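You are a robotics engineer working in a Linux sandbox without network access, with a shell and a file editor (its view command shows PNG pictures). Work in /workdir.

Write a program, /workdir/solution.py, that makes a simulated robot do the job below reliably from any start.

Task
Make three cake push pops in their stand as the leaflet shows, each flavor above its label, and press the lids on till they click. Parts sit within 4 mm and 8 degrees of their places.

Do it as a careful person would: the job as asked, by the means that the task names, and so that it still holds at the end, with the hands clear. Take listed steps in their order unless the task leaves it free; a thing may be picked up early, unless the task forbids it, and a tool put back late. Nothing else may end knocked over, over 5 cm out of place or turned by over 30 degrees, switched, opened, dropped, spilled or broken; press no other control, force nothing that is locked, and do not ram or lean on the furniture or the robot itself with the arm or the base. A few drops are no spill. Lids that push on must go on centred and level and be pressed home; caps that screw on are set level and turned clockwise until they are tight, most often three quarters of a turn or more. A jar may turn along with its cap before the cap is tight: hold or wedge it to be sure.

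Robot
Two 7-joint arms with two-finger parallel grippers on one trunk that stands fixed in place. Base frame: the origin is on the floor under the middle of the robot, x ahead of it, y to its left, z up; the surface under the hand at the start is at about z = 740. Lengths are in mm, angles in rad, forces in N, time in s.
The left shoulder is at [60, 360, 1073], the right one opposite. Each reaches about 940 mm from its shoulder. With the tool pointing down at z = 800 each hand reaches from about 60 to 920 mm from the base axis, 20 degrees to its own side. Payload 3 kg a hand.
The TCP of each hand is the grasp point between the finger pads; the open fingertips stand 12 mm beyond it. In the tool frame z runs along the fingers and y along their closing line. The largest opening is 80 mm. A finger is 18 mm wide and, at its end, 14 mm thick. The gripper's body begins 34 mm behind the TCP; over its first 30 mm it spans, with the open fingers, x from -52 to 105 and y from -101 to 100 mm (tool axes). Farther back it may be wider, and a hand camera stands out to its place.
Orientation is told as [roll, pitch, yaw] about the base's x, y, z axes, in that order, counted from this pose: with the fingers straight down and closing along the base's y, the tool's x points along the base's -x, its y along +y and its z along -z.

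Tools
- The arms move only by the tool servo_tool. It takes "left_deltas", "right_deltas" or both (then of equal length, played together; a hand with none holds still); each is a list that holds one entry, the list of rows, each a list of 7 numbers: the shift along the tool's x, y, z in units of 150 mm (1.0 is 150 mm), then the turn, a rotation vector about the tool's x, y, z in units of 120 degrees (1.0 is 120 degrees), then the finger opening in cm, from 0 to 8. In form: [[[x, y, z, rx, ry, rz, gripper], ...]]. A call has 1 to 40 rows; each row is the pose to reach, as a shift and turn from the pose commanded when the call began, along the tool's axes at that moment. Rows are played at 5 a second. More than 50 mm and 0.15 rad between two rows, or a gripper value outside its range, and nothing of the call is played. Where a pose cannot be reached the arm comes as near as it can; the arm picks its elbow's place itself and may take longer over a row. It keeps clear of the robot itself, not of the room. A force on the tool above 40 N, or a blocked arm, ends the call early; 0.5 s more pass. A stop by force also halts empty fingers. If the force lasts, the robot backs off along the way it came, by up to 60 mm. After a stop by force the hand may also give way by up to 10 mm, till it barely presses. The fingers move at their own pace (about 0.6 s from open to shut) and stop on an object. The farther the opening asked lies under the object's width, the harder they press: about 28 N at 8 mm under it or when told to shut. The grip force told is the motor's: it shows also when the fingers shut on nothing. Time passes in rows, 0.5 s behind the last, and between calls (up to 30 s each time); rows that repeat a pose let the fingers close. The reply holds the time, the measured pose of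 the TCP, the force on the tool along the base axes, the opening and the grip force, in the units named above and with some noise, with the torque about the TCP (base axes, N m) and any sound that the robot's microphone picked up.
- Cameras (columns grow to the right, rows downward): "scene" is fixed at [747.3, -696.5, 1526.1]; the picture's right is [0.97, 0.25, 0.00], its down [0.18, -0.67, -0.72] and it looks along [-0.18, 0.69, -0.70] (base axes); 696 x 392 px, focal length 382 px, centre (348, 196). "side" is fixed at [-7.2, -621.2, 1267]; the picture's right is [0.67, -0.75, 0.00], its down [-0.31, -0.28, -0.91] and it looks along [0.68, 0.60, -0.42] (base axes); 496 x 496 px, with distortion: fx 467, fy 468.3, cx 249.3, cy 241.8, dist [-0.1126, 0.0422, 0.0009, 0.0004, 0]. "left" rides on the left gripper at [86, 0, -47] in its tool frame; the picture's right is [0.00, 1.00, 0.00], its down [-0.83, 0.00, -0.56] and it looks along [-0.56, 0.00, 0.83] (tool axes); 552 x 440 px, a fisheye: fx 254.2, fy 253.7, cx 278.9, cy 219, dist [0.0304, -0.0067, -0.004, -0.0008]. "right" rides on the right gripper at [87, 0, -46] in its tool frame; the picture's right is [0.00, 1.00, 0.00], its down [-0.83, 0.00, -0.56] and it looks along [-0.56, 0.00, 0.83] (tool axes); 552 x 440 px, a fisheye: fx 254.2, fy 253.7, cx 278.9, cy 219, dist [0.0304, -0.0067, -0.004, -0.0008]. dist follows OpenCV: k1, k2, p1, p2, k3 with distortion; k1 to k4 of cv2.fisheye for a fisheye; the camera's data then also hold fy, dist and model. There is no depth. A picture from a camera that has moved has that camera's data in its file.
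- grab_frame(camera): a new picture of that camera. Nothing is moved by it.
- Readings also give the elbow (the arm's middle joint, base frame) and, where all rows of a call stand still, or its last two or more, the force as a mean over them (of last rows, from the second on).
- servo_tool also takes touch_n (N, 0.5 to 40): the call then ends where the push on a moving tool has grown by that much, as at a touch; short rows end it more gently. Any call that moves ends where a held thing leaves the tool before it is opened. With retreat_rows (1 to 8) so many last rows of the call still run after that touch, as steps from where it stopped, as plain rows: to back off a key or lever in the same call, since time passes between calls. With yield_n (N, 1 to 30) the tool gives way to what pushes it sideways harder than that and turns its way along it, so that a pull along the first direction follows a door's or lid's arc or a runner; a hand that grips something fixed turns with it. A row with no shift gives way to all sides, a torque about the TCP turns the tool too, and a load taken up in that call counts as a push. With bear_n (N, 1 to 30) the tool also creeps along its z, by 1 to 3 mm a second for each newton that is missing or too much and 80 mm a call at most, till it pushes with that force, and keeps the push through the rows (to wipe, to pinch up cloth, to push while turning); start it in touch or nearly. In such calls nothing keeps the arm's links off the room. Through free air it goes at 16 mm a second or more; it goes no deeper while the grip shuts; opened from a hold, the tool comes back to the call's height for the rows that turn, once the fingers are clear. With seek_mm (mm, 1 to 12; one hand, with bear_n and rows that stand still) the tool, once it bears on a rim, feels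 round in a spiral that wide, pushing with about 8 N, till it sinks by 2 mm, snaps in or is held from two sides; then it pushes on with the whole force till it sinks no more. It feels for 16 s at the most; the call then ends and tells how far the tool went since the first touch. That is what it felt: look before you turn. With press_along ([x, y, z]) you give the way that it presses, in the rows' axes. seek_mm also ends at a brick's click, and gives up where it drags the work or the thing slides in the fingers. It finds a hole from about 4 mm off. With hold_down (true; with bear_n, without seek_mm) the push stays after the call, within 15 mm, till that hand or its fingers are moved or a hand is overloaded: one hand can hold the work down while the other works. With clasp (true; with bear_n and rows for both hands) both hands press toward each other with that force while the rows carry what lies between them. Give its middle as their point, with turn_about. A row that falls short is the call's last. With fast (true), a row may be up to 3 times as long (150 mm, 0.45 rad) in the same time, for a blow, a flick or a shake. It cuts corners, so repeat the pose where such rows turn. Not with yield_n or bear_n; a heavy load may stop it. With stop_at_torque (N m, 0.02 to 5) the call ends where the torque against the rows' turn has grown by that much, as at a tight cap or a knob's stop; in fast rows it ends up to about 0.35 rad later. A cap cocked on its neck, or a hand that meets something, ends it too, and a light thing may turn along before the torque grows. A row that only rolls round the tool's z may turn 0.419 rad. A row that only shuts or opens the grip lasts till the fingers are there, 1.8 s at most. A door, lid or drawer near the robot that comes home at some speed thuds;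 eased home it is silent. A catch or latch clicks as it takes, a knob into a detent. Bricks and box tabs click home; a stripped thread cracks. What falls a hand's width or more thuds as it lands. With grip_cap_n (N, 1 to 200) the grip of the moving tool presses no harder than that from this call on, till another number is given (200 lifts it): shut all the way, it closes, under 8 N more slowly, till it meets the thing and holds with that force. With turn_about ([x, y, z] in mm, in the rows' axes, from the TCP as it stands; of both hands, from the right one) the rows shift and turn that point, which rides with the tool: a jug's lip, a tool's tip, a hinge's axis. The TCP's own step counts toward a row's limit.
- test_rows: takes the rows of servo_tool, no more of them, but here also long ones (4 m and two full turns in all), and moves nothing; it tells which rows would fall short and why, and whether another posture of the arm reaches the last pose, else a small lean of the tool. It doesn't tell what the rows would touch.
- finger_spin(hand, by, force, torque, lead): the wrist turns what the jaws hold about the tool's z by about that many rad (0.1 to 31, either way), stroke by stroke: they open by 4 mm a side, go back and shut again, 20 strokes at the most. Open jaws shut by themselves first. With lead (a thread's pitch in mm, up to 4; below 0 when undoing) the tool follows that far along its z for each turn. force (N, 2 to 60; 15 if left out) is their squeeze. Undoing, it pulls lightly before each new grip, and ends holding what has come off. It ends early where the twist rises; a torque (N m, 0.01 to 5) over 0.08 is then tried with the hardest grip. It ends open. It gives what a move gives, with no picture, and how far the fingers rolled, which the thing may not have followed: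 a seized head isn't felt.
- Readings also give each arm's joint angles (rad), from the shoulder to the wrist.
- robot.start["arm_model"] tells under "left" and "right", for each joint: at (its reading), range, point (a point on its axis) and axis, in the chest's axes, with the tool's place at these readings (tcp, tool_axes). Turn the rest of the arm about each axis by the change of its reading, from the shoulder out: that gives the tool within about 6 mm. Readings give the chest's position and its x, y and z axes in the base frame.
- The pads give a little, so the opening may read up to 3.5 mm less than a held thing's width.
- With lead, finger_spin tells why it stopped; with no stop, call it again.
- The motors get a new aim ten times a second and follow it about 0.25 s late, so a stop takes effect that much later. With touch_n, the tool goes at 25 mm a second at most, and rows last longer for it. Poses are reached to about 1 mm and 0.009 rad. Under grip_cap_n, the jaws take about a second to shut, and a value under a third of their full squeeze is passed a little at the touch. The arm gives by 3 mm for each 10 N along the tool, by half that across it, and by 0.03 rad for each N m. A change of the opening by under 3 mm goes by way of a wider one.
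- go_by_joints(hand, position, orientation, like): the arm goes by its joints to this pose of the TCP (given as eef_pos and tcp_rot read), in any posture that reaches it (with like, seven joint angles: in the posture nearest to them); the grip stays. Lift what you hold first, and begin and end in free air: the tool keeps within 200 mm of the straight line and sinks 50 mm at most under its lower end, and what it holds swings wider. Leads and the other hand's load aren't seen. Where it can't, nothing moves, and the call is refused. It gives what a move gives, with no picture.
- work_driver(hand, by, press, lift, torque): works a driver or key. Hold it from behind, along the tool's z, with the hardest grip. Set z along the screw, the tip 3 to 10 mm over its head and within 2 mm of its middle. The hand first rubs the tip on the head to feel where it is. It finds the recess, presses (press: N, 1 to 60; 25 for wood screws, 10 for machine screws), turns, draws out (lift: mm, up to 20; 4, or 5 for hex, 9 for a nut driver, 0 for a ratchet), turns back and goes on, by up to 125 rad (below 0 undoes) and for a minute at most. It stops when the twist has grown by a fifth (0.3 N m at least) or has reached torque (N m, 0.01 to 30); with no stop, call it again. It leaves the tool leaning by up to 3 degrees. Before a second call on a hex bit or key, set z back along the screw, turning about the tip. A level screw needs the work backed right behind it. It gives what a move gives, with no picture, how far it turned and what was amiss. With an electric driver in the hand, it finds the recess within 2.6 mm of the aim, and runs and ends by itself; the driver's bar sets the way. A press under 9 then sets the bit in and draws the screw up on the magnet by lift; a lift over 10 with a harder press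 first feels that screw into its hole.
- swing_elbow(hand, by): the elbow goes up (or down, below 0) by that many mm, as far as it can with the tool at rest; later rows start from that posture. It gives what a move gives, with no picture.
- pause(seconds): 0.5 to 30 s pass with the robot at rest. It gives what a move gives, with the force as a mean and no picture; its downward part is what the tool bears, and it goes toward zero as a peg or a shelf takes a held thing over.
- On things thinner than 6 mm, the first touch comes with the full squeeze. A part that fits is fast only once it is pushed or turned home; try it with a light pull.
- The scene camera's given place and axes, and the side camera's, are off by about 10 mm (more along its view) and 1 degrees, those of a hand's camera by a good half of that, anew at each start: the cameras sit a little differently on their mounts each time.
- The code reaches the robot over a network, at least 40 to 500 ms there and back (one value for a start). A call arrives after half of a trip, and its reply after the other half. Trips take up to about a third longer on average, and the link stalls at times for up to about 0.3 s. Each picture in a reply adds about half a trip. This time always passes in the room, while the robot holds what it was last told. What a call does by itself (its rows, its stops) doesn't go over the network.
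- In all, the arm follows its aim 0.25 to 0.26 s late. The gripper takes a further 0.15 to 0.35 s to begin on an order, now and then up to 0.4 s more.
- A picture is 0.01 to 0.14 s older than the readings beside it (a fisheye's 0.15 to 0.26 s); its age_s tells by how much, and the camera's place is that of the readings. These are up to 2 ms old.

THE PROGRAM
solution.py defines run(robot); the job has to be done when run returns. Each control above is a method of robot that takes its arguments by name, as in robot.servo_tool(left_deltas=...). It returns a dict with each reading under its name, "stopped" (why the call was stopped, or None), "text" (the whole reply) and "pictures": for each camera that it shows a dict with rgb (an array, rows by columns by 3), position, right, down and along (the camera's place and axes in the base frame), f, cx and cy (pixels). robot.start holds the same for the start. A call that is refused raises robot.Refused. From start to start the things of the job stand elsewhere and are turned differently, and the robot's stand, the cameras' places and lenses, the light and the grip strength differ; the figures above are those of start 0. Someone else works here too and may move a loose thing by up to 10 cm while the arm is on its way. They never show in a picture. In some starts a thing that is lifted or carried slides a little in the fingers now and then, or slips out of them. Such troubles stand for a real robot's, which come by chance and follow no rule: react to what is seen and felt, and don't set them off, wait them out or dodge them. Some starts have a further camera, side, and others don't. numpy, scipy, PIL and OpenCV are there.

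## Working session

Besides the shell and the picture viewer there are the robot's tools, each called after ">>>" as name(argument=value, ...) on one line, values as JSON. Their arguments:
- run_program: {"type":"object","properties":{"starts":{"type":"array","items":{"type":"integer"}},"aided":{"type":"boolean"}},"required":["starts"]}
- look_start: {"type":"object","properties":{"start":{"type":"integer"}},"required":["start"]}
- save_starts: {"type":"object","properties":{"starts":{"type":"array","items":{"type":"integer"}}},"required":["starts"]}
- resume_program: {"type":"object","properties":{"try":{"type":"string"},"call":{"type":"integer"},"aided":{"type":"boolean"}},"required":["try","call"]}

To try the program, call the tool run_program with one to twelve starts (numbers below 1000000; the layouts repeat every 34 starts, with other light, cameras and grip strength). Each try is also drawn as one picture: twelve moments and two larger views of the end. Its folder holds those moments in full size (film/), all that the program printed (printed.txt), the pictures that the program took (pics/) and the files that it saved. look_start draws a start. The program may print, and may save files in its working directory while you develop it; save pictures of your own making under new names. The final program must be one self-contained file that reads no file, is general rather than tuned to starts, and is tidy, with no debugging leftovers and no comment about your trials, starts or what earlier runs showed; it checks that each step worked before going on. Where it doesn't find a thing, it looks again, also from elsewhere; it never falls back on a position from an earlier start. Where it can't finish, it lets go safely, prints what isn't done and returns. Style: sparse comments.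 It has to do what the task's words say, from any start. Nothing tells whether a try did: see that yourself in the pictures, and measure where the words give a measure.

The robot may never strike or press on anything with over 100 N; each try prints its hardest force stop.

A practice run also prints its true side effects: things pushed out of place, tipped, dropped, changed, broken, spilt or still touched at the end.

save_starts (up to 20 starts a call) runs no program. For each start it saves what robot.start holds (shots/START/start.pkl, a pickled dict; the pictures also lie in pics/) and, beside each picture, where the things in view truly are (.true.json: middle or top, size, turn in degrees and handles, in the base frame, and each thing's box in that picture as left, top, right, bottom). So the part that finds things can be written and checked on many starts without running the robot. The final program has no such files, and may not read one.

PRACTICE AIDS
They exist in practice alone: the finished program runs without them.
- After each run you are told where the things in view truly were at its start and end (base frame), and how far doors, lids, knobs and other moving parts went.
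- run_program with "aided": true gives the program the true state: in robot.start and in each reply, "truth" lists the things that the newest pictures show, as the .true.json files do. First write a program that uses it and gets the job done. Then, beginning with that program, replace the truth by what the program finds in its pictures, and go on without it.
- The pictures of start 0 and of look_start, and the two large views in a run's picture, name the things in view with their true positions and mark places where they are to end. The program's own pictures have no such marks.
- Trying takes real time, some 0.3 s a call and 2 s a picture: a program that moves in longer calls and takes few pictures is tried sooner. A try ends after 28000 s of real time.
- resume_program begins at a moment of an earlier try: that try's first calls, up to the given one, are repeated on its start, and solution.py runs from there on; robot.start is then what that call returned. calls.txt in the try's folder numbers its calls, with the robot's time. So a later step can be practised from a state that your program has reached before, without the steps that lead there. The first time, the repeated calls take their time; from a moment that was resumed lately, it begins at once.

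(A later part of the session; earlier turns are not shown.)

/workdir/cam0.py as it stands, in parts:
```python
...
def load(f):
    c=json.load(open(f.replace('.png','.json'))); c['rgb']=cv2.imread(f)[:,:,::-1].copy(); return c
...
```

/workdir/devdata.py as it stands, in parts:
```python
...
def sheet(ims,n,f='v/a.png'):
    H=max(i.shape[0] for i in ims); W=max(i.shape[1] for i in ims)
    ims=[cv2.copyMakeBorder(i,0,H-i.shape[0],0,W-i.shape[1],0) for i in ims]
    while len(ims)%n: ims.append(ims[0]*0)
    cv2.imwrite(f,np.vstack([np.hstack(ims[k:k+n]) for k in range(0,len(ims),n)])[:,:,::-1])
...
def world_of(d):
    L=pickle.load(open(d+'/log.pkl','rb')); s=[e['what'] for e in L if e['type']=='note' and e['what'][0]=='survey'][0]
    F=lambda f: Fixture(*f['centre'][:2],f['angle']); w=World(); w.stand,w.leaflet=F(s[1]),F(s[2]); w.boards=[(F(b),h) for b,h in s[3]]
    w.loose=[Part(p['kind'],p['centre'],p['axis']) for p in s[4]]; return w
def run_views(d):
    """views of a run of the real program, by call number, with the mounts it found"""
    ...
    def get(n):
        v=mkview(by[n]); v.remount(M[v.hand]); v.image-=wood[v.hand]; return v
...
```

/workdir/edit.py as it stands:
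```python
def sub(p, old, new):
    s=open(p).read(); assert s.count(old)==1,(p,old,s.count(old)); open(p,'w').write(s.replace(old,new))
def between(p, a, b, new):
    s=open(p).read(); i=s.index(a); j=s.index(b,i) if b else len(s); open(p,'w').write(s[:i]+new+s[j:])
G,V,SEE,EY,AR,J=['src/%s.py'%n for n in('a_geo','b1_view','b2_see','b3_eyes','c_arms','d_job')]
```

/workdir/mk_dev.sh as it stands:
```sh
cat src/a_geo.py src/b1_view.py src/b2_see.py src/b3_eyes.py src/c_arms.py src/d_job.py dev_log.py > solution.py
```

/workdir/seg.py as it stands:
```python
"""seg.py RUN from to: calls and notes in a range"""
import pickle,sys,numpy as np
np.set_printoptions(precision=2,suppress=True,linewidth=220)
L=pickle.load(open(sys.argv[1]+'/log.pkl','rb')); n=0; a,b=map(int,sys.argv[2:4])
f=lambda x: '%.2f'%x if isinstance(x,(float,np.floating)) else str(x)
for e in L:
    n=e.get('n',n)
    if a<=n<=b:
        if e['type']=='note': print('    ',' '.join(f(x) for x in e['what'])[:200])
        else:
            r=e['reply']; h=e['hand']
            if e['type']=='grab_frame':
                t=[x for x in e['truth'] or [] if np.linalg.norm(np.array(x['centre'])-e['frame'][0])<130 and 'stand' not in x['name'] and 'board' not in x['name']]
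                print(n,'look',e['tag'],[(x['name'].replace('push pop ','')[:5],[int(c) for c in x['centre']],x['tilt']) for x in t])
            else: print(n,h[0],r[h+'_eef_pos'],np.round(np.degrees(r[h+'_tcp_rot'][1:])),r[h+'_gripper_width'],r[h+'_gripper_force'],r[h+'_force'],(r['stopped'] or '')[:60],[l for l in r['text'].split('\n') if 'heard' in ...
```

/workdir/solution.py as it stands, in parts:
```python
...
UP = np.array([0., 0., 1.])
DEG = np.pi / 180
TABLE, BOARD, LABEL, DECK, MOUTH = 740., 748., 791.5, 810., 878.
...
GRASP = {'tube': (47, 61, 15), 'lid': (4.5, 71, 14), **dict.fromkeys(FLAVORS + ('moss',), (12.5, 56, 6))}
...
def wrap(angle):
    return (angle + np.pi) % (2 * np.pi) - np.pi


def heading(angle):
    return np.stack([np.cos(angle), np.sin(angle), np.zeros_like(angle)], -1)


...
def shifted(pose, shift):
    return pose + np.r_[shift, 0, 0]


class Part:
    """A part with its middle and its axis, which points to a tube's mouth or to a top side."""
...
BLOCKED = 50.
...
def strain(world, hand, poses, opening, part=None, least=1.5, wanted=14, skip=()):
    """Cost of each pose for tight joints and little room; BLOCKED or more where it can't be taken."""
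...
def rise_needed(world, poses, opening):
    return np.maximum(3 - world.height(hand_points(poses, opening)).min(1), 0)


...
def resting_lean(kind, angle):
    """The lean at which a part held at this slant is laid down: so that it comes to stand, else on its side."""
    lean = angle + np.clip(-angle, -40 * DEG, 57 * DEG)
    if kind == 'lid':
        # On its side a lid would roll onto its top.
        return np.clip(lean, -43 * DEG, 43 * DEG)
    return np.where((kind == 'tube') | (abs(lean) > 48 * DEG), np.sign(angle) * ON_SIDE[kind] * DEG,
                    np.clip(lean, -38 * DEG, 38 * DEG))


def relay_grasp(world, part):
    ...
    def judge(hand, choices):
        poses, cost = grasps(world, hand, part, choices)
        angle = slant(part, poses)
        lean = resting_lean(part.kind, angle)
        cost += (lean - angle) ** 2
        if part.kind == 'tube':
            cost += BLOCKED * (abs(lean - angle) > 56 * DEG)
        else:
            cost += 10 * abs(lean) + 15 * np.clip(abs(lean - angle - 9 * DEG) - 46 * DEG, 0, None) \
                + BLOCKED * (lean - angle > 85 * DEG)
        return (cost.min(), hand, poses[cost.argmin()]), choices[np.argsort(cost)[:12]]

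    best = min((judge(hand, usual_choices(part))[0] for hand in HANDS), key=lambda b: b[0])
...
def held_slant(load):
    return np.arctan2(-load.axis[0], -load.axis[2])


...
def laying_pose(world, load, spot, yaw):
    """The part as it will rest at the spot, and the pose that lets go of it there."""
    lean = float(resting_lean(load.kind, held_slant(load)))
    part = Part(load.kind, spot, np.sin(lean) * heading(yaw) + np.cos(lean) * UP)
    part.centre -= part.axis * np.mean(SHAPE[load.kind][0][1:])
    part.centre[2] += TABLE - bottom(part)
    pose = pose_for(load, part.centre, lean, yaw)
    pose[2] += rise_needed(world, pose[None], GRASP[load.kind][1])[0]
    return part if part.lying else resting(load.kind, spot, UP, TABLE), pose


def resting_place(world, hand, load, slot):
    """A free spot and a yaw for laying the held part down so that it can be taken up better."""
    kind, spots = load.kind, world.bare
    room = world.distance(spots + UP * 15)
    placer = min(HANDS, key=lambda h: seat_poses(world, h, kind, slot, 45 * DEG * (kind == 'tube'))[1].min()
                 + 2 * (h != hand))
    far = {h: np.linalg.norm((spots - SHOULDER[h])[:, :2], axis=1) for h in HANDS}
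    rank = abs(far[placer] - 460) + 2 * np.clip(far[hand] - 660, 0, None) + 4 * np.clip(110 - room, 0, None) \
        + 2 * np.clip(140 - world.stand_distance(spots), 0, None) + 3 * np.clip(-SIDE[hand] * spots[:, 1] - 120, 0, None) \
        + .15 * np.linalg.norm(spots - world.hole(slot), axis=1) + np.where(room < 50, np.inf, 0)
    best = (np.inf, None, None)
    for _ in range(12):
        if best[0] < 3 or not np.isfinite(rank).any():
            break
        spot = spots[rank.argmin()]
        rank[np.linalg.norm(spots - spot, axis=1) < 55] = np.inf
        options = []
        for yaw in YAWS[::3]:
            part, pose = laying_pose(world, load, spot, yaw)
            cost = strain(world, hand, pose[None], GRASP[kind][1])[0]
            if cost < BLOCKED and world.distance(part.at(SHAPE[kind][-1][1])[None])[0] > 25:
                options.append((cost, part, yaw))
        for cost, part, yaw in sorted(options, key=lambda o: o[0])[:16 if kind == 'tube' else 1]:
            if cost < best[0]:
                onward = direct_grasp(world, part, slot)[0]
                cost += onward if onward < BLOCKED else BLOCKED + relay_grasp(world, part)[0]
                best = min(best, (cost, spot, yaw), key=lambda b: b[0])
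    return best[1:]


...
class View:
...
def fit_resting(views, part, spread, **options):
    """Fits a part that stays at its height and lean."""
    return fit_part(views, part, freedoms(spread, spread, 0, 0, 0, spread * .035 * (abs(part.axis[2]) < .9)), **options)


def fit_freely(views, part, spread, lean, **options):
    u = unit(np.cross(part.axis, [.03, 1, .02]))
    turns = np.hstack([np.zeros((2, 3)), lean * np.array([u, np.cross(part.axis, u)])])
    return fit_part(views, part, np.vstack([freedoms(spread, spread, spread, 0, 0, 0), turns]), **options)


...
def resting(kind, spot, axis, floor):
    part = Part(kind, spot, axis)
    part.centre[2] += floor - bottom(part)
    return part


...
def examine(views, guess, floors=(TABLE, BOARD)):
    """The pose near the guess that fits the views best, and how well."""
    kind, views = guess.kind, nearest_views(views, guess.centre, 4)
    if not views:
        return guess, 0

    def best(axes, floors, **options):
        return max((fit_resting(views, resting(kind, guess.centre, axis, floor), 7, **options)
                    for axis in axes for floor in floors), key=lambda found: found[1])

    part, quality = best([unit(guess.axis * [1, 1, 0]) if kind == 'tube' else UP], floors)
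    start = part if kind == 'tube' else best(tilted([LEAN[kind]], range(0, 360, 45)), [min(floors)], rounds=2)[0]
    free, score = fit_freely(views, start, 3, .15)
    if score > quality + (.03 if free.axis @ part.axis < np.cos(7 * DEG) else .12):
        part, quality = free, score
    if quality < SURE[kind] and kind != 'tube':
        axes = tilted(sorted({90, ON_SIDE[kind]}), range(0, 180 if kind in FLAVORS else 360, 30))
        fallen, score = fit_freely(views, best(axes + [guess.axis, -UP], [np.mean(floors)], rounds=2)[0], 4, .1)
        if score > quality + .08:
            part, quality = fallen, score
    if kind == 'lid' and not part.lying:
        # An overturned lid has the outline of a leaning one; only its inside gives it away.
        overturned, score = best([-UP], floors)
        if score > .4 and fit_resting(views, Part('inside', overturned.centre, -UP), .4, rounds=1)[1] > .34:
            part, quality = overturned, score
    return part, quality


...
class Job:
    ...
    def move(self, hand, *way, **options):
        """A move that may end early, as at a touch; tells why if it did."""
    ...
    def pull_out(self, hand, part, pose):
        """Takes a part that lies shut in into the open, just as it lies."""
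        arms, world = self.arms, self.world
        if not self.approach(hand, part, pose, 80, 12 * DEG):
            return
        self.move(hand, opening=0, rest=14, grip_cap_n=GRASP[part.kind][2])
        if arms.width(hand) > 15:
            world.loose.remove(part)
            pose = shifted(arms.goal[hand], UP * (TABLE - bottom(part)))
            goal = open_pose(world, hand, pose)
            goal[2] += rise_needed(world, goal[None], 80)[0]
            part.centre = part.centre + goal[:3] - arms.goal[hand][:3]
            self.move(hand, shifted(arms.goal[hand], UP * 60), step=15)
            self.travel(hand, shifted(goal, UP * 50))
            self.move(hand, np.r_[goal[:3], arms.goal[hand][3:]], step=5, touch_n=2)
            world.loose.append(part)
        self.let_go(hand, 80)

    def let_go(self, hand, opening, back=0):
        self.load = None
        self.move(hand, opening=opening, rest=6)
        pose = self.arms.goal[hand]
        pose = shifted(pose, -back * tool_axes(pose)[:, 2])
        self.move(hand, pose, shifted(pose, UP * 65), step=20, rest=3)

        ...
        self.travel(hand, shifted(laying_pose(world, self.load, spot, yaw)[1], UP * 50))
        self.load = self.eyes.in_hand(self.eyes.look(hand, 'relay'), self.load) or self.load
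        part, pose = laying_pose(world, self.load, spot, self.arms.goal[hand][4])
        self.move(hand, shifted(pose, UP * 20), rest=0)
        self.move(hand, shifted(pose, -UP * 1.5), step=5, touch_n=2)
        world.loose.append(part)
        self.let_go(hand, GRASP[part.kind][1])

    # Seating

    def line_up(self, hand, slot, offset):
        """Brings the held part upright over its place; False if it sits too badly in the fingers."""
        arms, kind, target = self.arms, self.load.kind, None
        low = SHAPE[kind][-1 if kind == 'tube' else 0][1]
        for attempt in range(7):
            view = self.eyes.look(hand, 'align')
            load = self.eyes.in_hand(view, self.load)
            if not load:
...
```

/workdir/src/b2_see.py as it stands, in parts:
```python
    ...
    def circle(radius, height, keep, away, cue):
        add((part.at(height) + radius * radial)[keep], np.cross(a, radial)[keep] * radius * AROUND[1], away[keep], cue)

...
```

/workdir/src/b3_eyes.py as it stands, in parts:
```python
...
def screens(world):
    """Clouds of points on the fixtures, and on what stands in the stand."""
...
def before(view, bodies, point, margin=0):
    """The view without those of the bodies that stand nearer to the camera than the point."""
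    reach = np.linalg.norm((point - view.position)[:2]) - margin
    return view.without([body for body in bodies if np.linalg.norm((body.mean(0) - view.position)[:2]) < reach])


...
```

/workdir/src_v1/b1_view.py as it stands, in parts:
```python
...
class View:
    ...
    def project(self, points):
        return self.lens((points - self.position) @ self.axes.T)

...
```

```bash
cd /workdir && python ev.py runs/022_* | cut -c1-1500; python - <<'E'
import pickle,glob,numpy as np
for d in sorted(glob.glob('/workdir/runs/022_*')):
    L=pickle.load(open(d+'/log.pkl','rb')); C=[e for e in L if e['type']!='note']
    for i,e in enumerate(C):
        if e.get('tag')=='relay':
            t=[t for t in e['truth'] if 'lid' in t['name'] and np.linalg.norm(np.array(t['centre'])-e['frame'][0])<30]
            if not t: continue
            h=e['hand']; r=C[i+2]['reply']; nxt=[x for f in C[i+3:i+22] for x in f.get('truth') or [] if 'lid' in x['name'] and np.linalg.norm((np.array(x['centre'])-t[0]['centre'])[:2])<90 and x['centre'][2]<780]
            print(d[-7:],e['n'],t[0]['tilt'],r[h+'_eef_pos'],np.degrees(r[h+'_tcp_rot']).round(),'->',nxt and (nxt[0]['centre'],nxt[0]['tilt']))
E
```

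```text
022_start14 DROP#40[489 138 817]->[545 137 752]/180 s tilt10 DROP#58[649 335 816]->[686 339 752]/180 s |tu |tu |tu |li target(4mm,q0.45)#127 snap p894.1 |li>22 tilt180 tilt180 no room#144 nt#144 |li>24 tilt180 tilt180 held(2mm,10deg,q0.35)#155 |li again(0.14,0.14)#162 nt#162 |li>24 tilt180 tilt180 held(1mm,8deg,q0.36)#173 |li again(0.13,0.13)#180 nt#180 |li>24 tilt180 tilt180 held(1mm,7deg,q0.37)#191 |li again(0.14,0.14)#198 nt#198 |li>24 tilt180 tilt180 elbow(0.1>0.1,1mm)#208 held(2mm,9deg,q0.35)#210 |li again(0.13,0.12)#217 tilt14 nt#217 |li>24 tilt180 tilt180 elbow(1.0>1.0,1mm)#227 untangle#227 held(1mm,12deg,q0.36)#233 |li again(0.13,0.13)#240 nt#240 |li>24 tilt180 tilt180 held(1mm,10deg,q0.35)#251 |li again(0.15,0.15)#258 nt#258 |li>24 tilt180 tilt180 elbow(0.1>0.1,1mm)#268 held(1mm,7deg,q0.36)#270
022_start21 elbow(0.4>0.4,0mm)#38 DROP#40[732 150 816]->[726 120 752]/180 s DROP#61[ 395 -270  784]->[ 425 -285  752]/180 s |tu |tu |tu> |tu |li tilt10 snap p894.0 |li>24 tilt180 tilt180 held(2mm,7deg,q0.37)#179 thud |li nt#189 |li SLIP#198@[509.5, -15.0, 862.5] slipped#198 elbow(0.3>0.3,4mm)#202 s |li>24 tilt180 tilt180 elbow(0.2>0.2,1mm)#214 held(3mm,12deg,q0.35)#216 |li again(0.23,0.28)#226 nt#226 |li snap p894.1 |li>81 tilt180 tilt180 STOP#259[725.3, 124.4, 897.2] stopped in row 18 (left hand): the force on the tool passed  untangle#259 STOP#266[723.2, 120.3, 1014.4] stopped in row 5 (left hand): the arm was blocked (hand on s untangle#266 STOP#274[724.4, 122.8, 1005.8] stopped in row 5 (left hand): the force on the tool passed i untangle#274 STOP#282[725.9, 123.4, 1006.6] stopped in row 5 (left hand): the force on the tool passed i untangle#282 STOP#290[726.1, 123.5, 1006.6] stopped in row 5 (left hand): the force on the tool passed i untangle#290 STOP#298[726.4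, 123.1, 1006.7] stopped in row 5 (left hand): the force on the tool passed i untangle#298 SLIP#301@[416.6, 443.6, 1076.4] thud
022_start4 again(0.45,0.40)#31 no room#31 DROP#45[408 526 786]->[391 482 752]/0 s DROP#61[487 635 790]->[472 653 752]/180 s |tu> elbow(0.5>0.5,1mm)#77 |tu |tu> elbow(0.4>0.4,1mm)#111 |tu |tu> elbow(0.4>0.4,1mm)#146 |tu |li snap p893.9 |li snap p894.2 |li>24 tilt180 tilt180 held(1mm,0deg,q0.38)#224 |li again(0.11,0.11)#231 nt#231 |li>24 tilt180 tilt180 elbow(0.1>0.1,1mm)#242 held(1mm,0deg,q0.40)#244 |li snap p894.3
022_start9 DROP#38[393 649 785]->[395 684 752]/180 s DROP#57[570 -94 804]->[ 582 -121  754]/167 s |tu |tu |tu elbow(0.2>0.2,1mm)#109 |li tilt13 tilt13 snap p894.2 |li9 tilt12 nt#145 |li tilt10 nt#150 |li nt#155 |li again(0.43,0.38)#160 tilt10 tilt23 held(11mm,9deg,q0.62)#168 regrasp#168 |li tilt180 nt#182 |li>24 tilt180 tilt180 held(2mm,6deg,q0.36)#195 thud |li again(0.12,0.12)#202 nt#202 |li>24 tilt180 tilt180 held(1mm,0deg,q0.34)#213 thud |li again(0.12,0.12)#224 nt#224 |li again(0.46,0.36)#229 tilt29 nt#231 |li again(0.36,0.36)#236 tilt12 tilt9 held(6mm,5deg,q0.57)#244 short13#247 held(4mm,12deg,q0.62)#249 short14#253 held(12mm,13deg,q0.63)#255 regrasp#255 elbow(0.1>0.1,2mm)#257 |li tilt180 nt#266 |li>24 tilt180 tilt180 elbow(0.2>0.2,1mm)#277 held(2mm,9deg,q0.40)#279 |li again(0.15,0.15)#286 nt#286
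start14 155 43 [489.9, 520.1, 850.3] [180. -89.  90.] -> ([498.0, 559.0, 764.0], 127)
start14 173 43 [489.4, 519.5, 851.3] [-178.  -88.   88.] -> ([484.0, 558.0, 764.0], 126)
start14 191 43 [490.1, 519.9, 849.5] [-172.  -90.   82.] -> ([489.0, 560.0, 763.0], 129)
start14 210 43 [489.1, 518.9, 846.1] [  0. -88. -90.] -> ([491.0, 565.0, 765.0], 122)
start14 233 43 [489.9, 521.0, 846.6] [ -3. -88. -87.] -> ([493.0, 565.0, 764.0], 128)
start14 251 43 [489.9, 520.3, 848.4] [  0. -90. -90.] -> ([492.0, 561.0, 763.0], 131)
start14 270 43 [489.3, 520.5, 849.3] [-155.  -90.   65.] -> ([491.0, 560.0, 763.0], 131)
start21 179 43 [504.6, -242.0, 850.1] [160. -89. -70.] -> ([488.0, -256.0, 752.0], 0)
start21 216 43 [406.3, 58.5, 824.3] [   1.  -73. -114.] -> ([418.0, 88.0, 752.0], 0)
_start4 224 43 [518.7, 424.6, 841.4] [   1.  -84. -114.] -> ([541.0, 473.0, 766.0], 119)
_start4 244 43 [518.6, 424.2, 840.7] [  -0.  -84. -112.] -> ([529.0, 430.0, 752.0], 0)
_start9 171 164 [515.4, 237.7, 771.1] [   0.  -14. -180.] -> ([513.0, 235.0, 752.0], 180)
_start9 195 43 [517.5, 379.1, 848.4] [-41. -89. -72.] -> ([530.0, 420.0, 765.0], 125)
_start9 213 43 [507.0, 240.4, 848.8] [   2.  -84. -136.] -> ([543.0, 274.0, 766.0], 118)
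_start9 259 165 [539.3, -289.4, 769.4] [ -0. -23. 157.] -> ([532.0, -289.0, 752.0], 180)
_start9 279 43 [517.5, -282.3, 852.3] [-180.  -87.  -91.] -> ([516.0, -318.0, 763.0], 132)
```

```bash
cd /workdir && cat > e1.py <<'E'
exec(open('edit.py').read())
sub(G,"""    if kind == 'lid':
        # On its side a lid would roll onto its top.
        return np.clip(lean, -43 * DEG, 43 * DEG)
""","""    if kind == 'lid':
        return lean
""")
sub(G,""" \\
                + BLOCKED * (lean - angle > 85 * DEG)
""","\n")
sub(G,"return part if part.lying else resting(load.kind, spot, UP, TABLE), pose","return part if part.lying and load.kind != 'lid' else resting(load.kind, spot, UP, TABLE), pose")
sub(J,"""        world.loose.append(part)
        self.let_go(hand, GRASP[part.kind][1])
""","""        if part.kind == 'lid':
            self.roll_upright(hand)
            part.centre[:2] = self.arms.goal[hand][:2]
        world.loose.append(part)
        self.let_go(hand, GRASP[part.kind][1])

    def roll_upright(self, hand):
        \"\"\"Rolls a lid over its edge on the table, between loose fingers, so that it won't fall onto its top.\"\"\"
        pose = self.arms.goal[hand]
        lean = wrap(held_slant(self.load) + pose[3])
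        if abs(lean) > 42 * DEG:
            back = -29 * np.sign(lean) * heading(pose[4])
            end = shifted(pose, back * (abs(lean) - 30 * DEG) - UP * 8)
            end[2] += rise_needed(self.world, end[None], 60)[0]
            self.move(hand, rest=3, grip_cap_n=3)
            self.move(hand, shifted(pose, back * max(abs(lean) - 62 * DEG, 0) - UP * 1.5), end, step=2)
""")
sub(EY,"""        overturned, score = best([-UP], floors)
        if score > .4 and fit_resting(views, Part('inside', overturned.centre, -UP), .4, rounds=1)[1] > .34:
""","""        flat, score = best([-UP], floors)
        free, freer = fit_freely(views, flat, 3, .15)
        overturned, score = (free, freer) if freer > score + .05 else (flat, score)
        if score > .4 and fit_resting(views, Part('inside', overturned.centre, overturned.axis), .4, rounds=1)[1] > .34:
""")
E
python e1.py && sh mk_dev.sh && cat dev_flip.py >> solution.py && python -c "import solution" && cat > t_roll.py <<'E'
import pickle,glob,sys,numpy as np
for d in sys.argv[1:]:
    L=pickle.load(open(d+'/log.pkl','rb')); C=[e for e in L if e['type']!='note']
    for i,e in enumerate(C):
        if e.get('tag')=='relay':
            t=[t for t in e['truth'] if 'lid' in t['name'] and np.linalg.norm(np.array(t['centre'])-e['frame'][0])<30]
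            if not t: continue
            h=e['hand']; r=C[i+2]['reply']; r2=C[i+4]['reply']; nxt=[x for f in C[i+3:i+22] for x in f.get('truth') or [] if 'lid' in x['name'] and np.linalg.norm((np.array(x['centre'])-t[0]['centre'])[:2])<90 and x['centre'][2]<780]
            print(d[-7:],e['n'],t[0]['tilt'],r[h+'_eef_pos'],np.degrees(r[h+'_tcp_rot'][1]).round(),r2[h+'_eef_pos'],r2[h+'_force'],r2[h+'_gripper_force'],'->',nxt and (nxt[0]['centre'],nxt[0]['tilt']))
E
```

```text
(no output)
```

>>> run_program(starts=[14,21,9], aided=true)

```text
start 14: the program ran to its end; ended at 733 s after 233 calls; force stops 0; side effects: none; picture: runs/023_start14/film.png
truly, at the start (base frame, mm): push pop stand middle [556.0, 235.0, 775.0], turned 180.0 degrees; push pop tube middle [596.0, 439.0, 773.0], turned -124.0 degrees; push pop tube middle [642.0, 507.0, 773.0], turned -124.0 degrees; push pop tube middle [691.0, 578.0, 773.0], turned -124.0 degrees; cocoa sponge round middle [390.0, 44.0, 752.0], turned -39.0 degrees; berry sponge round middle [777.0, 142.0, 752.0], turned 131.0 degrees; lemon sponge round middle [654.0, 6.0, 760.0], turned 91.0 degrees; moss sponge round middle [616.0, -63.0, 769.0], turned -7.0 degrees; moss sponge round middle [852.0, -134.0, 761.0], turned -165.0 degrees; moss sponge round middle [488.0, -179.0, 761.0], turned 154.0 degrees; push pop lid middle [746.0, -80.0, 760.0], turned -90.0 degrees; push pop lid middle [680.0, 109.0, 752.0], turned 109.0 degrees; push pop lid middle [518.0, -257.0, 752.0], turned -173.0 degrees; marble sponge board middle [668.0, -80.0, 744.0], turned -90.0 degrees; marble tube board middle [648.0, 505.0, 748.0], turned -124.0 degrees
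truly, at the end (base frame, mm): push pop stand middle [556.0, 235.0, 775.0], turned 180.0 degrees; push pop tube middle [641.0, 235.0, 814.0], turned -157.0 degrees; push pop tube middle [556.0, 234.0, 814.0], turned -167.0 degrees; push pop tube middle [471.0, 236.0, 814.0], turned -177.0 degrees; cocoa sponge round middle [390.0, 44.0, 752.0], turned -39.0 degrees; berry sponge round middle [777.0, 142.0, 752.0], turned 131.0 degrees; lemon sponge round middle [654.0, 6.0, 760.0], turned 91.0 degrees; moss sponge round middle [616.0, -63.0, 769.0], turned -7.0 degrees; moss sponge round middle [852.0, -134.0, 761.0], turned -165.0 degrees; moss sponge round middle [492.0, -178.0, 761.0], turned 154.0 degrees; push pop lid middle [556.0, 234.0, 882.0], turned -47.0 degrees; push pop lid middle [471.0, 236.0, 882.0], turned 176.0 degrees; push pop lid middle [641.0, 235.0, 882.0], turned 172.0 degrees; marble tube board middle [648.0, 505.0, 748.0], turned -124.0 degrees
Not done: push pop 1 lacks its moss round, lid
Not done: push pop 2 lacks its moss round, lid
Not done: push pop 3 lacks its moss round, lid

start 21: the program ran to its end; ended at 1348 s after 370 calls; force stops 0; side effects: none; picture: runs/023_start21/film.png
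truly, at the start (base frame, mm): push pop stand middle [633.0, 131.0, 775.0], turned -89.0 degrees; push pop tube middle [566.0, 373.0, 773.0], turned -112.0 degrees; push pop tube middle [596.0, 449.0, 773.0], turned -112.0 degrees; push pop tube middle [628.0, 529.0, 773.0], turned -112.0 degrees; cocoa sponge round middle [538.0, 106.0, 752.0], turned -2.0 degrees; berry sponge round middle [777.0, -337.0, 752.0], turned 53.0 degrees; lemon sponge round middle [748.0, 76.0, 752.0], turned -131.0 degrees; moss sponge round middle [482.0, -105.0, 761.0], turned 144.0 degrees; moss sponge round middle [609.0, -355.0, 761.0], turned -104.0 degrees; moss sponge round middle [658.0, -59.0, 769.0], turned -15.0 degrees; push pop lid middle [783.0, -203.0, 760.0], turned 114.0 degrees; push pop lid middle [599.0, -170.0, 760.0], turned -180.0 degrees; push pop lid middle [539.0, -257.0, 756.0], turned 44.0 degrees; marble tube board middle [603.0, 449.0, 748.0], turned -112.0 degrees; marble sponge board middle [668.0, -130.0, 744.0], turned -90.0 degrees
truly, at the end (base frame, mm): push pop stand middle [633.0, 131.0, 775.0], turned -89.0 degrees; push pop tube middle [634.0, 46.0, 814.0], turned 21.0 degrees; push pop tube middle [632.0, 216.0, 814.0], turned -166.0 degrees; push pop tube middle [633.0, 131.0, 814.0], turned 79.0 degrees; cocoa sponge round middle [538.0, 106.0, 752.0], turned -2.0 degrees; berry sponge round middle [777.0, -337.0, 752.0], turned 53.0 degrees; lemon sponge round middle [748.0, 76.0, 752.0], turned -131.0 degrees; moss sponge round middle [482.0, -105.0, 761.0], turned 144.0 degrees; moss sponge round middle [609.0, -355.0, 761.0], turned -104.0 degrees; moss sponge round middle [658.0, -59.0, 769.0], turned -15.0 degrees; push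 pop lid middle [509.0, -248.0, 752.0], turned 105.0 degrees; push pop lid middle [633.0, 131.0, 882.0], turned 2.0 degrees; push pop lid middle [632.0, 216.0, 882.0], turned 48.0 degrees; marble tube board middle [603.0, 449.0, 748.0], turned -112.0 degrees
Stopped: no lid could be seated
Not done: push pop 1 lacks its moss round, lid
Not done: push pop 2 lacks its moss round, lid
Not done: push pop 3 lacks its flavor round, moss round, lid

start 9: the program ran to its end; ended at 532 s after 188 calls; force stops 0; side effects: none; picture: runs/023_start9/film.png
truly, at the start (base frame, mm): push pop stand middle [578.0, 6.0, 775.0], turned 169.0 degrees; push pop tube middle [626.0, 279.0, 773.0], turned -117.0 degrees; push pop tube middle [663.0, 352.0, 773.0], turned -117.0 degrees; push pop tube middle [702.0, 429.0, 773.0], turned -117.0 degrees; cocoa sponge round middle [837.0, -43.0, 752.0], turned 98.0 degrees; berry sponge round middle [694.0, 126.0, 752.0], turned -106.0 degrees; lemon sponge round middle [555.0, -408.0, 752.0], turned 80.0 degrees; moss sponge round middle [776.0, -346.0, 769.0], turned -40.0 degrees; moss sponge round middle [473.0, -152.0, 761.0], turned -43.0 degrees; moss sponge round middle [726.0, -420.0, 761.0], turned -140.0 degrees; push pop lid middle [591.0, -255.0, 758.0], turned -4.0 degrees; push pop lid middle [783.0, 144.0, 752.0], turned -10.0 degrees; push pop lid middle [888.0, -307.0, 752.0], turned -100.0 degrees; marble tube board middle [670.0, 352.0, 748.0], turned -117.0 degrees; marble sponge board middle [718.0, -230.0, 744.0], turned -90.0 degrees
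truly, at the end (base frame, mm): push pop stand middle [578.0, 6.0, 775.0], turned 169.0 degrees; push pop tube middle [495.0, 22.0, 814.0], turned 173.0 degrees; push pop tube middle [579.0, 6.0, 814.0], turned 130.0 degrees; push pop tube middle [662.0, -10.0, 814.0], turned 151.0 degrees; cocoa sponge round middle [837.0, -43.0, 752.0], turned 98.0 degrees; berry sponge round middle [694.0, 126.0, 752.0], turned -106.0 degrees; lemon sponge round middle [555.0, -408.0, 752.0], turned 80.0 degrees; moss sponge round middle [776.0, -346.0, 769.0], turned -40.0 degrees; moss sponge round middle [473.0, -152.0, 761.0], turned -43.0 degrees; moss sponge round middle [726.0, -420.0, 761.0], turned -140.0 degrees; push pop lid middle [579.0, 6.0, 882.0], turned -6.0 degrees; push pop lid middle [495.0, 22.0, 882.0], turned -20.0 degrees; push pop lid middle [662.0, -10.0, 882.0], turned -141.0 degrees
Not done: push pop 1 lacks its moss round, lid
Not done: push pop 2 lacks its moss round, lid
Not done: push pop 3 lacks its moss round, lid
```

```bash
cd /workdir && python ev.py runs/023_* | cut -c1-1200; python t_roll.py runs/023_*
```

```text
023_start14 DROP#40[ 796 -284  785]->[ 800 -325  752]/180 s DROP#58[511 140 815]->[560 128 752]/180 s |tu elbow(0.1>0.1,0mm)#73 short54#78 |tu |tu |li snap p894.1 |li>18 tilt180 tilt180 |li snap p894.4 |li>19 tilt180 tilt179 held(4mm,11deg,q0.37)#199 |li nt#208 |li snap p894.4
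023_start21 DROP#39[ 391 -342  790]->[ 374 -372  752]/180 elbow(0.3>0.3,1mm)#43 s DROP#56[731 144 822]->[782  81 764]/127 s |tu |tu |tu> |tu |li tilt11 snap p893.9 |li>12 tilt125 tilt127 |li seated([-2 -2  2],q0.52)#197 snap p894.0 |li>18 tilt180 tilt180 |li again(0.17,0.17)#224 nt#224 |li>18 tilt180 again(0.23,0.18)#232 tilt15 nt#232 |li again(0.32,0.32)#238 tilt92 nt#238 |li>18 tilt180 tilt180 |li again(0.16,0.16)#263 nt#263 |li>18 tilt180 tilt180 |li again(0.17,0.18)#289 nt#289 |li>18 tilt180 tilt180 elbow(0.1>0.1,1mm)#302 |li again(0.16,0.16)#316 nt#316 |li>18 tilt180 tilt180 |li again(0.33,0.33)#342 tilt126 nt#342 |li>18 tilt180 tilt180 |li again(0.16,0.16)#367 nt#367
023_start9 SLIP#35@[746.6, 167.1, 958.1] thud s SLIP#52@[872.5, -304.8, 865.6] |tu |tu |tu s |li snap short3#133 p894.1 |li tilt13 tilt13 snap p893.9 |li snap p894.0
start14 158 87 [396.4, -85.4, 769.1] 57.0 [424.7, -84.9, 763.3] [-2.0, -0.8, 3.2] 4.5 -> ([391.0, -86.0, 770.0], 87)
start14 199 87 [497.4, 525.0, 769.5] -40.0 [513.8, 541.6, 764.8] [0.3, 0.2, -0.4] 4.4 -> ([491.0, 519.0, 770.0], 87)
start21 171 65 [407.0, 56.7, 767.2] 57.0 [413.4, 72.7, 761.5] [0.5, 0.3, 0.4] 5.3 -> ([405.0, 52.0, 771.0], 65)
start21 213 86 [505.0, -232.6, 770.7] 57.0 [515.2, -205.9, 769.5] [0.9, -0.8, 0.2] 3.5 -> ([503.0, -238.0, 769.0], 86)
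start21 251 87 [508.3, -231.6, 768.3] 57.0 [519.1, -205.3, 769.4] [0.1, -0.1, -0.4] 3.7 -> ([505.0, -238.0, 769.0], 86)
start21 277 87 [505.9, -232.8, 769.6] 57.0 [516.6, -206.2, 769.5] [0.1, 0.5, -0.1] 5.9 -> ([504.0, -238.0, 770.0], 86)
start21 304 87 [507.1, -232.4, 768.7] 57.0 [518.1, -206.2, 770.2] [0.6, -0.5, -0.2] 4.1 -> ([505.0, -238.0, 769.0], 87)
start21 330 87 [509.8, -233.6, 770.2] 57.0 [520.6, -206.7, 770.1] [0.5, -0.7, 0.2] 5.5 -> ([508.0, -239.0, 770.0], 87)
start21 355 87 [507.6, -231.9, 769.8] 57.0 [518.5, -204.9, 769.3] [0.2, -0.2, 0.0] 5.5 -> ([505.0, -238.0, 770.0], 87)
```

```bash
cd /workdir && cat > e1.py <<'E'
exec(open('edit.py').read())
sub(G,'''def resting_place(''','''def rolling_way(load, pose):
    """Waypoints that roll a steeply laid lid over its edge, so that it won't fall onto its top."""
    lean = wrap(held_slant(load) + pose[3])
    if load.kind != 'lid' or abs(lean) < 42 * DEG:
        return []
    back = -29 * np.sign(lean) * heading(pose[4])
    return [shifted(pose, back * max(abs(lean) - 62 * DEG, 0) - UP * 1.5), shifted(pose, back * (abs(lean) - 30 * DEG) - UP * 8)]


def resting_place(''')
sub(G,"""            cost = strain(world, hand, pose[None], GRASP[kind][1])[0]
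""","""            cost = strain(world, hand, pose[None], GRASP[kind][1])[0]
            cost += sum(2 * rise_needed(world, end[None], 60)[0] for end in rolling_way(load, pose)[1:])
""")
between(J,"        if part.kind == 'lid':\n            self.roll_upright","\n    # Seating","""        way = rolling_way(self.load, self.arms.goal[hand])
        if way:
            self.move(hand, rest=3, grip_cap_n=3)
            self.move(hand, *(shifted(p, UP * rise_needed(world, p[None], 60)[0]) for p in way), step=2)
            part.centre[:2] = way[-1][:2]
        world.loose.append(part)
        self.let_go(hand, GRASP[part.kind][1])
""")
E
python e1.py && sh mk_dev.sh && cat dev_flip.py >> solution.py && python -c "import solution"
```

```text
(no output)
```

>>> run_program(starts=[21,26,0], aided=true)

```text
start 21: the program ran to its end; ended at 1033 s after 322 calls; force stops 0; side effects: none; picture: runs/024_start21/film.png
truly, at the start (base frame, mm): push pop stand middle [633.0, 131.0, 775.0], turned -89.0 degrees; push pop tube middle [566.0, 373.0, 773.0], turned -112.0 degrees; push pop tube middle [596.0, 449.0, 773.0], turned -112.0 degrees; push pop tube middle [628.0, 529.0, 773.0], turned -112.0 degrees; cocoa sponge round middle [538.0, 106.0, 752.0], turned -2.0 degrees; berry sponge round middle [777.0, -337.0, 752.0], turned 53.0 degrees; lemon sponge round middle [748.0, 76.0, 752.0], turned -131.0 degrees; moss sponge round middle [482.0, -105.0, 761.0], turned 144.0 degrees; moss sponge round middle [609.0, -355.0, 761.0], turned -104.0 degrees; moss sponge round middle [658.0, -59.0, 769.0], turned -15.0 degrees; push pop lid middle [783.0, -203.0, 760.0], turned 114.0 degrees; push pop lid middle [599.0, -170.0, 760.0],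 turned -180.0 degrees; push pop lid middle [539.0, -257.0, 756.0], turned 44.0 degrees; marble tube board middle [603.0, 449.0, 748.0], turned -112.0 degrees; marble sponge board middle [668.0, -130.0, 744.0], turned -90.0 degrees
truly, at the end (base frame, mm): push pop stand middle [633.0, 131.0, 775.0], turned -89.0 degrees; push pop tube middle [635.0, 47.0, 814.0], turned 23.0 degrees; push pop tube middle [632.0, 216.0, 814.0], turned -167.0 degrees; push pop tube middle [633.0, 130.0, 814.0], turned 80.0 degrees; cocoa sponge round middle [538.0, 106.0, 752.0], turned -2.0 degrees; berry sponge round middle [777.0, -337.0, 752.0], turned 53.0 degrees; lemon sponge round middle [748.0, 76.0, 752.0], turned -131.0 degrees; moss sponge round middle [482.0, -105.0, 761.0], turned 144.0 degrees; moss sponge round middle [609.0, -355.0, 761.0], turned -104.0 degrees; moss sponge round middle [658.0, -59.0, 769.0], turned -15.0 degrees; push pop lid middle [716.0, 137.0, 752.0], turned -131.0 degrees; push pop lid middle [633.0, 130.0, 882.0], turned -65.0 degrees; push pop lid middle [632.0, 216.0, 882.0], turned 50.0 degrees; marble tube board middle [603.0, 449.0, 748.0], turned -112.0 degrees
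Stopped: no lid could be seated
Not done: push pop 1 lacks its moss round, lid
Not done: push pop 2 lacks its moss round, lid
Not done: push pop 3 lacks its flavor round, moss round, lid

start 26: the program ran to its end; ended at 1035 s after 318 calls; force stops 0; side effects: none; picture: runs/024_start26/film.png
truly, at the start (base frame, mm): push pop stand middle [726.0, 89.0, 775.0], turned -90.0 degrees; push pop tube middle [712.0, 331.0, 773.0], turned -82.0 degrees; push pop tube middle [701.0, 412.0, 773.0], turned -82.0 degrees; push pop tube middle [689.0, 498.0, 773.0], turned -82.0 degrees; cocoa sponge round middle [891.0, -253.0, 752.0], turned -49.0 degrees; berry sponge round middle [516.0, -343.0, 752.0], turned 12.0 degrees; lemon sponge round middle [516.0, -151.0, 752.0], turned 60.0 degrees; moss sponge round middle [814.0, 53.0, 761.0], turned 47.0 degrees; moss sponge round middle [595.0, 160.0, 761.0], turned 104.0 degrees; moss sponge round middle [509.0, -262.0, 761.0], turned 135.0 degrees; push pop lid middle [653.0, -96.0, 760.0], turned -139.0 degrees; push pop lid middle [773.0, -98.0, 760.0], turned 180.0 degrees; push pop lid middle [793.0, -294.0, 760.0], turned -111.0 degrees; marble sponge board middle [718.0, -180.0, 744.0], turned -90.0 degrees
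truly, at the end (base frame, mm): push pop stand middle [726.0, 89.0, 775.0], turned -90.0 degrees; push pop tube middle [726.0, 88.0, 814.0], turned 14.0 degrees; push pop tube middle [725.0, 3.0, 814.0], turned 15.0 degrees; push pop tube middle [725.0, 174.0, 814.0], turned -178.0 degrees; cocoa sponge round middle [891.0, -253.0, 752.0], turned -49.0 degrees; berry sponge round middle [516.0, -343.0, 752.0], turned 12.0 degrees; lemon sponge round middle [516.0, -151.0, 752.0], turned 60.0 degrees; moss sponge round middle [814.0, 53.0, 761.0], turned 47.0 degrees; moss sponge round middle [595.0, 160.0, 761.0], turned 104.0 degrees; moss sponge round middle [509.0, -262.0, 761.0], turned 135.0 degrees; push pop lid middle [725.0, 174.0, 882.0], turned -109.0 degrees; push pop lid middle [726.0, 88.0, 882.0], turned -151.0 degrees; push pop lid middle [725.0, 3.0, 882.0], turned -26.0 degrees
Not done: push pop 1 lacks its moss round, lid
Not done: push pop 2 lacks its moss round, lid
Not done: push pop 3 lacks its moss round, lid

start 0: the program ran to its end; ended at 825 s after 245 calls; force stops 0; side effects: none; picture: runs/024_start0/film.png
truly, at the start (base frame, mm): push pop stand middle [583.0, 126.0, 775.0], turned -13.0 degrees; push pop tube middle [621.0, 335.0, 773.0], turned -64.0 degrees; push pop tube middle [585.0, 409.0, 773.0], turned -64.0 degrees; push pop tube middle [547.0, 486.0, 773.0], turned -64.0 degrees; cocoa sponge round middle [496.0, -75.0, 752.0], turned 77.0 degrees; berry sponge round middle [687.0, -2.0, 752.0], turned -84.0 degrees; lemon sponge round middle [480.0, -154.0, 752.0], turned -150.0 degrees; moss sponge round middle [851.0, -208.0, 761.0], turned 16.0 degrees; moss sponge round middle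 [945.0, -268.0, 761.0], turned -108.0 degrees; moss sponge round middle [680.0, -88.0, 769.0], turned 32.0 degrees; push pop lid middle [595.0, -346.0, 752.0], turned -133.0 degrees; push pop lid middle [588.0, 0.0, 752.0], turned -45.0 degrees; push pop lid middle [669.0, -242.0, 760.0], turned 128.0 degrees; marble tube board middle [589.0, 413.0, 748.0], turned -64.0 degrees; marble sponge board middle [668.0, -180.0, 744.0], turned -90.0 degrees
truly, at the end (base frame, mm): push pop stand middle [583.0, 126.0, 775.0], turned -13.0 degrees; push pop tube middle [583.0, 126.0, 814.0], turned 137.0 degrees; push pop tube middle [666.0, 106.0, 814.0], turned 138.0 degrees; push pop tube middle [502.0, 145.0, 814.0], turned 164.0 degrees; cocoa sponge round middle [496.0, -75.0, 752.0], turned 77.0 degrees; berry sponge round middle [687.0, -2.0, 752.0], turned -84.0 degrees; lemon sponge round middle [480.0, -154.0, 752.0], turned -150.0 degrees; moss sponge round middle [851.0, -208.0, 761.0], turned 16.0 degrees; moss sponge round middle [945.0, -268.0, 761.0], turned -108.0 degrees; moss sponge round middle [680.0, -88.0, 769.0], turned 32.0 degrees; push pop lid middle [666.0, 106.0, 882.0], turned 67.0 degrees; push pop lid middle [502.0, 145.0, 882.0], turned -58.0 degrees; push pop lid middle [583.0, 126.0, 882.0], turned -29.0 degrees; marble tube board middle [589.0, 413.0, 748.0], turned -64.0 degrees
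Not done: push pop 1 lacks its moss round, lid
Not done: push pop 2 lacks its moss round, lid
Not done: push pop 3 lacks its moss round, lid
```

```bash
cd /workdir && python ev.py runs/024_* | cut -c1-1200; python t_roll.py runs/024_*
```

```text
024_start0 again(0.46,0.39)#31 SLIP#37@[578.7, -273.2, 864.9] s DROP#54[472  51 817]->[478  51 752]/180 s |tu |tu |tu |li snap p894.0 |li>18 tilt180 tilt180 |li snap p893.9 |li>19 tilt180 tilt180 held(3mm,0deg,q0.42)#193 |li again(0.16,0.16)#202 nt#202 |li>18 tilt180 tilt180 |li seated([-2 -1  2],q0.56)#237 snap p894.1
024_start21 elbow(0.4>0.4,0mm)#38 DROP#40[732 160 816]->[716 137 752]/180 s DROP#61[ 421 -397  785]->[ 436 -425  752]/180 s |tu |tu |tu> |tu |li tilt9 snap p894.0 |li>18 tilt180 tilt180 |li snap p893.9 |li>21 tilt180 again(0.00,0.00)#215 tilt180 nt#215 s |li>21 tilt180 again(0.00,0.00)#223 tilt180 nt#223 s |li>21 tilt180 again(0.00,0.00)#231 tilt180 nt#231 s |li>21 tilt180 again(0.00,0.00)#239 tilt180 nt#239 s |li>21 tilt180 again(0.00,0.00)#247 tilt180 nt#247 s |li>21 tilt180 again(0.00,0.00)#255 tilt180 nt#255 s |li>21 tilt180 again(0.00,0.00)#263 tilt180 nt#263 s |li>21 tilt180 again(0.00,0.00)#271 tilt180 nt#271 s |li>21 tilt180 again(0.00,0.00)#279 tilt180 nt#279 s |li>21 tilt180 again(0.00,0.00)#287 tilt180 nt#287 s |li>21 tilt180 again(0.00,0.00)#295 tilt180 nt#295 s |li>21 tilt180 again(0.00,0.00)#303 tilt180 nt#303 s |li>21 tilt180 again(0.00,0.00)#311 tilt180 nt#311 s |li>21 tilt180 again(0.00,0.00)#319 tilt180 nt#319
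024_start26 elbow(0.2>0.2,1mm)#40 DROP#42[628  63 817]->[635  33 752]/180 s elbow(0.3>0.3,1mm)#61 DROP#63[642 102 828]->[649  80 759]/147 s |tu> |tu elbow(0.3>0.3,2mm)#95 |tu> |tu elbow(0.2>0.2,2mm)#131 |tu> |tu |li snap p893.9 |li>20 again(0.39,0.58)#207 nt#207 |li tilt180 nt#210 |li>19 tilt180 tilt180 held(4mm,17deg,q0.40)#221 |li tilt15 nt#230 |li again(0.10,0.10)#238 nt#238 |li held(2mm,5deg,q0.58)#251 short9#254 held(2mm,9deg,q0.65)#256 snap p894.0 |li> tilt180 nt#272 |li>20 tilt180 tilt180 |li held(1mm,6deg,q0.61)#305 snap p894.0
_start0 152 87 [622.5, -389.0, 768.7] 57.0 [643.0, -368.2, 761.8] [0.3, 0.4, 0.9] 4.0 -> ([618.0, -393.0, 770.0], 87)
_start0 193 87 [408.8, 400.0, 768.3] -40.0 [420.1, 425.8, 763.8] [0.2, -0.5, -0.5] 1.6 -> ([406.0, 393.0, 769.0], 87)
_start0 213 87 [498.6, 615.1, 769.0] 57.0 [526.9, 615.3, 761.8] [-0.1, 0.3, -0.8] 1.9 -> ([492.0, 615.0, 769.0], 87)
start21 180 87 [503.2, -243.5, 769.3] 57.0 [503.0, -272.8, 762.3] [-0.2, 0.5, 0.8] 5.1 -> ([503.0, -237.0, 769.0], 87)
start26 221 87 [476.8, 84.2, 770.1] -40.0 [498.4, 84.3, 763.0] [-1.2, 0.9, 2.6] 2.9 -> ([472.0, 84.0, 769.0], 87)
start26 283 90 [408.5, -56.7, 771.1] 57.0 [439.0, -55.8, 763.4] [0.6, -0.4, 1.9] 4.9 -> ([403.0, -57.0, 771.0], 90)
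```

```bash
cd /workdir && python seg.py runs/024_start21 208 219 | cut -c1-170; OMP_NUM_THREADS=1 python - <<'E'
exec(open('/workdir/devdata.py').read())
d='runs/024_start21'; get,L=run_views(d); w=world_of(d); w.filled=[['tube'],['tube','lid'],['tube','lid']][::-1]
ns=[e['n'] for e in L if 'pic' in e and 208<e['n']<222]; ims=[]
for n in ns[:3]:
    v=before(get(n),screens(w),np.array([716,137,752.]),-15); im=(v.rgb*(.55+.45*v.clear[...,None])).astype(np.uint8)
    cv2.circle(im,tuple(map(int,v.project(np.array([716,137,752.])))),3,(255,0,0),-1); ims.append(im)
sheet(ims,3)
E
```

```text
208 r [379.3, -482.3, 1077.9] [  0. -20.] 69.8 0.0 [0.6, 0.4, -0.3]  
209 r [379.4, -482.2, 1077.9] [  0. -20.] 69.8 0.1 [-0.5, 0.0, -0.5]  
210 r [380.3, -480.0, 1080.5] [ -0. -20.] 69.8 0.0 [-0.1, -1.2, 0.6]  
211 l [716.3, 138.0, 920.6] [-21. 165.] 71.0 0.0 [-0.4, 0.0, 0.4]  
212 l [716.8, 137.7, 862.8] [-21. 165.] 71.0 0.0 [0.8, -0.1, 0.2]  
213 look pick [('tube', [632, 216, 814], 0), ('tube', [633, 130, 814], 0), ('lid', [716, 137, 752], 180), ('lid', [633, 130, 882], 0), ('lid', [632, 216, 882], 0)]
     again lid [717.41 138.45 752.  ] [717.41 138.45 752.  ] [ 0.  0. -1.] 0.55 0.57
214 l [716.8, 137.3, 803.6] [-21. 165.] 71.0 0.1 [0.9, -0.3, -0.7]  
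215 look pick [('tube', [635, 47, 814], 0), ('tube', [632, 216, 814], 0), ('tube', [633, 130, 814], 0), ('lemon', [748, 76, 752], 0), ('lid', [716, 137, 752], 180), ('lid
     again lid [717.41 138.45 752.  ] [717.41 138.45 752.  ] [ 0.  0. -1.] 0 0.00
     not taken
216 l [756.9, 137.9, 974.6] [  0. 180.] 79.9 0.0 [-0.4, 0.4, -0.3]  
217 l [756.9, 138.0, 974.6] [ -0. 180.] 79.9 0.0 [-0.4, 0.2, 0.3]  
218 look search []
     candidate lid [709.41 138.45 758.  ] 0.46 0.54 [717.36 139.05 752.  ] [ 0.  0. -1.]
     plan lid 2 False 21.10 left [717.17 139.1  757.39  -0.36   2.88]
219 l [717.0, 139.6, 975.3] [-20. 165.] 71.0 0.1 [-0.6, 0.6, 0.2]  
```

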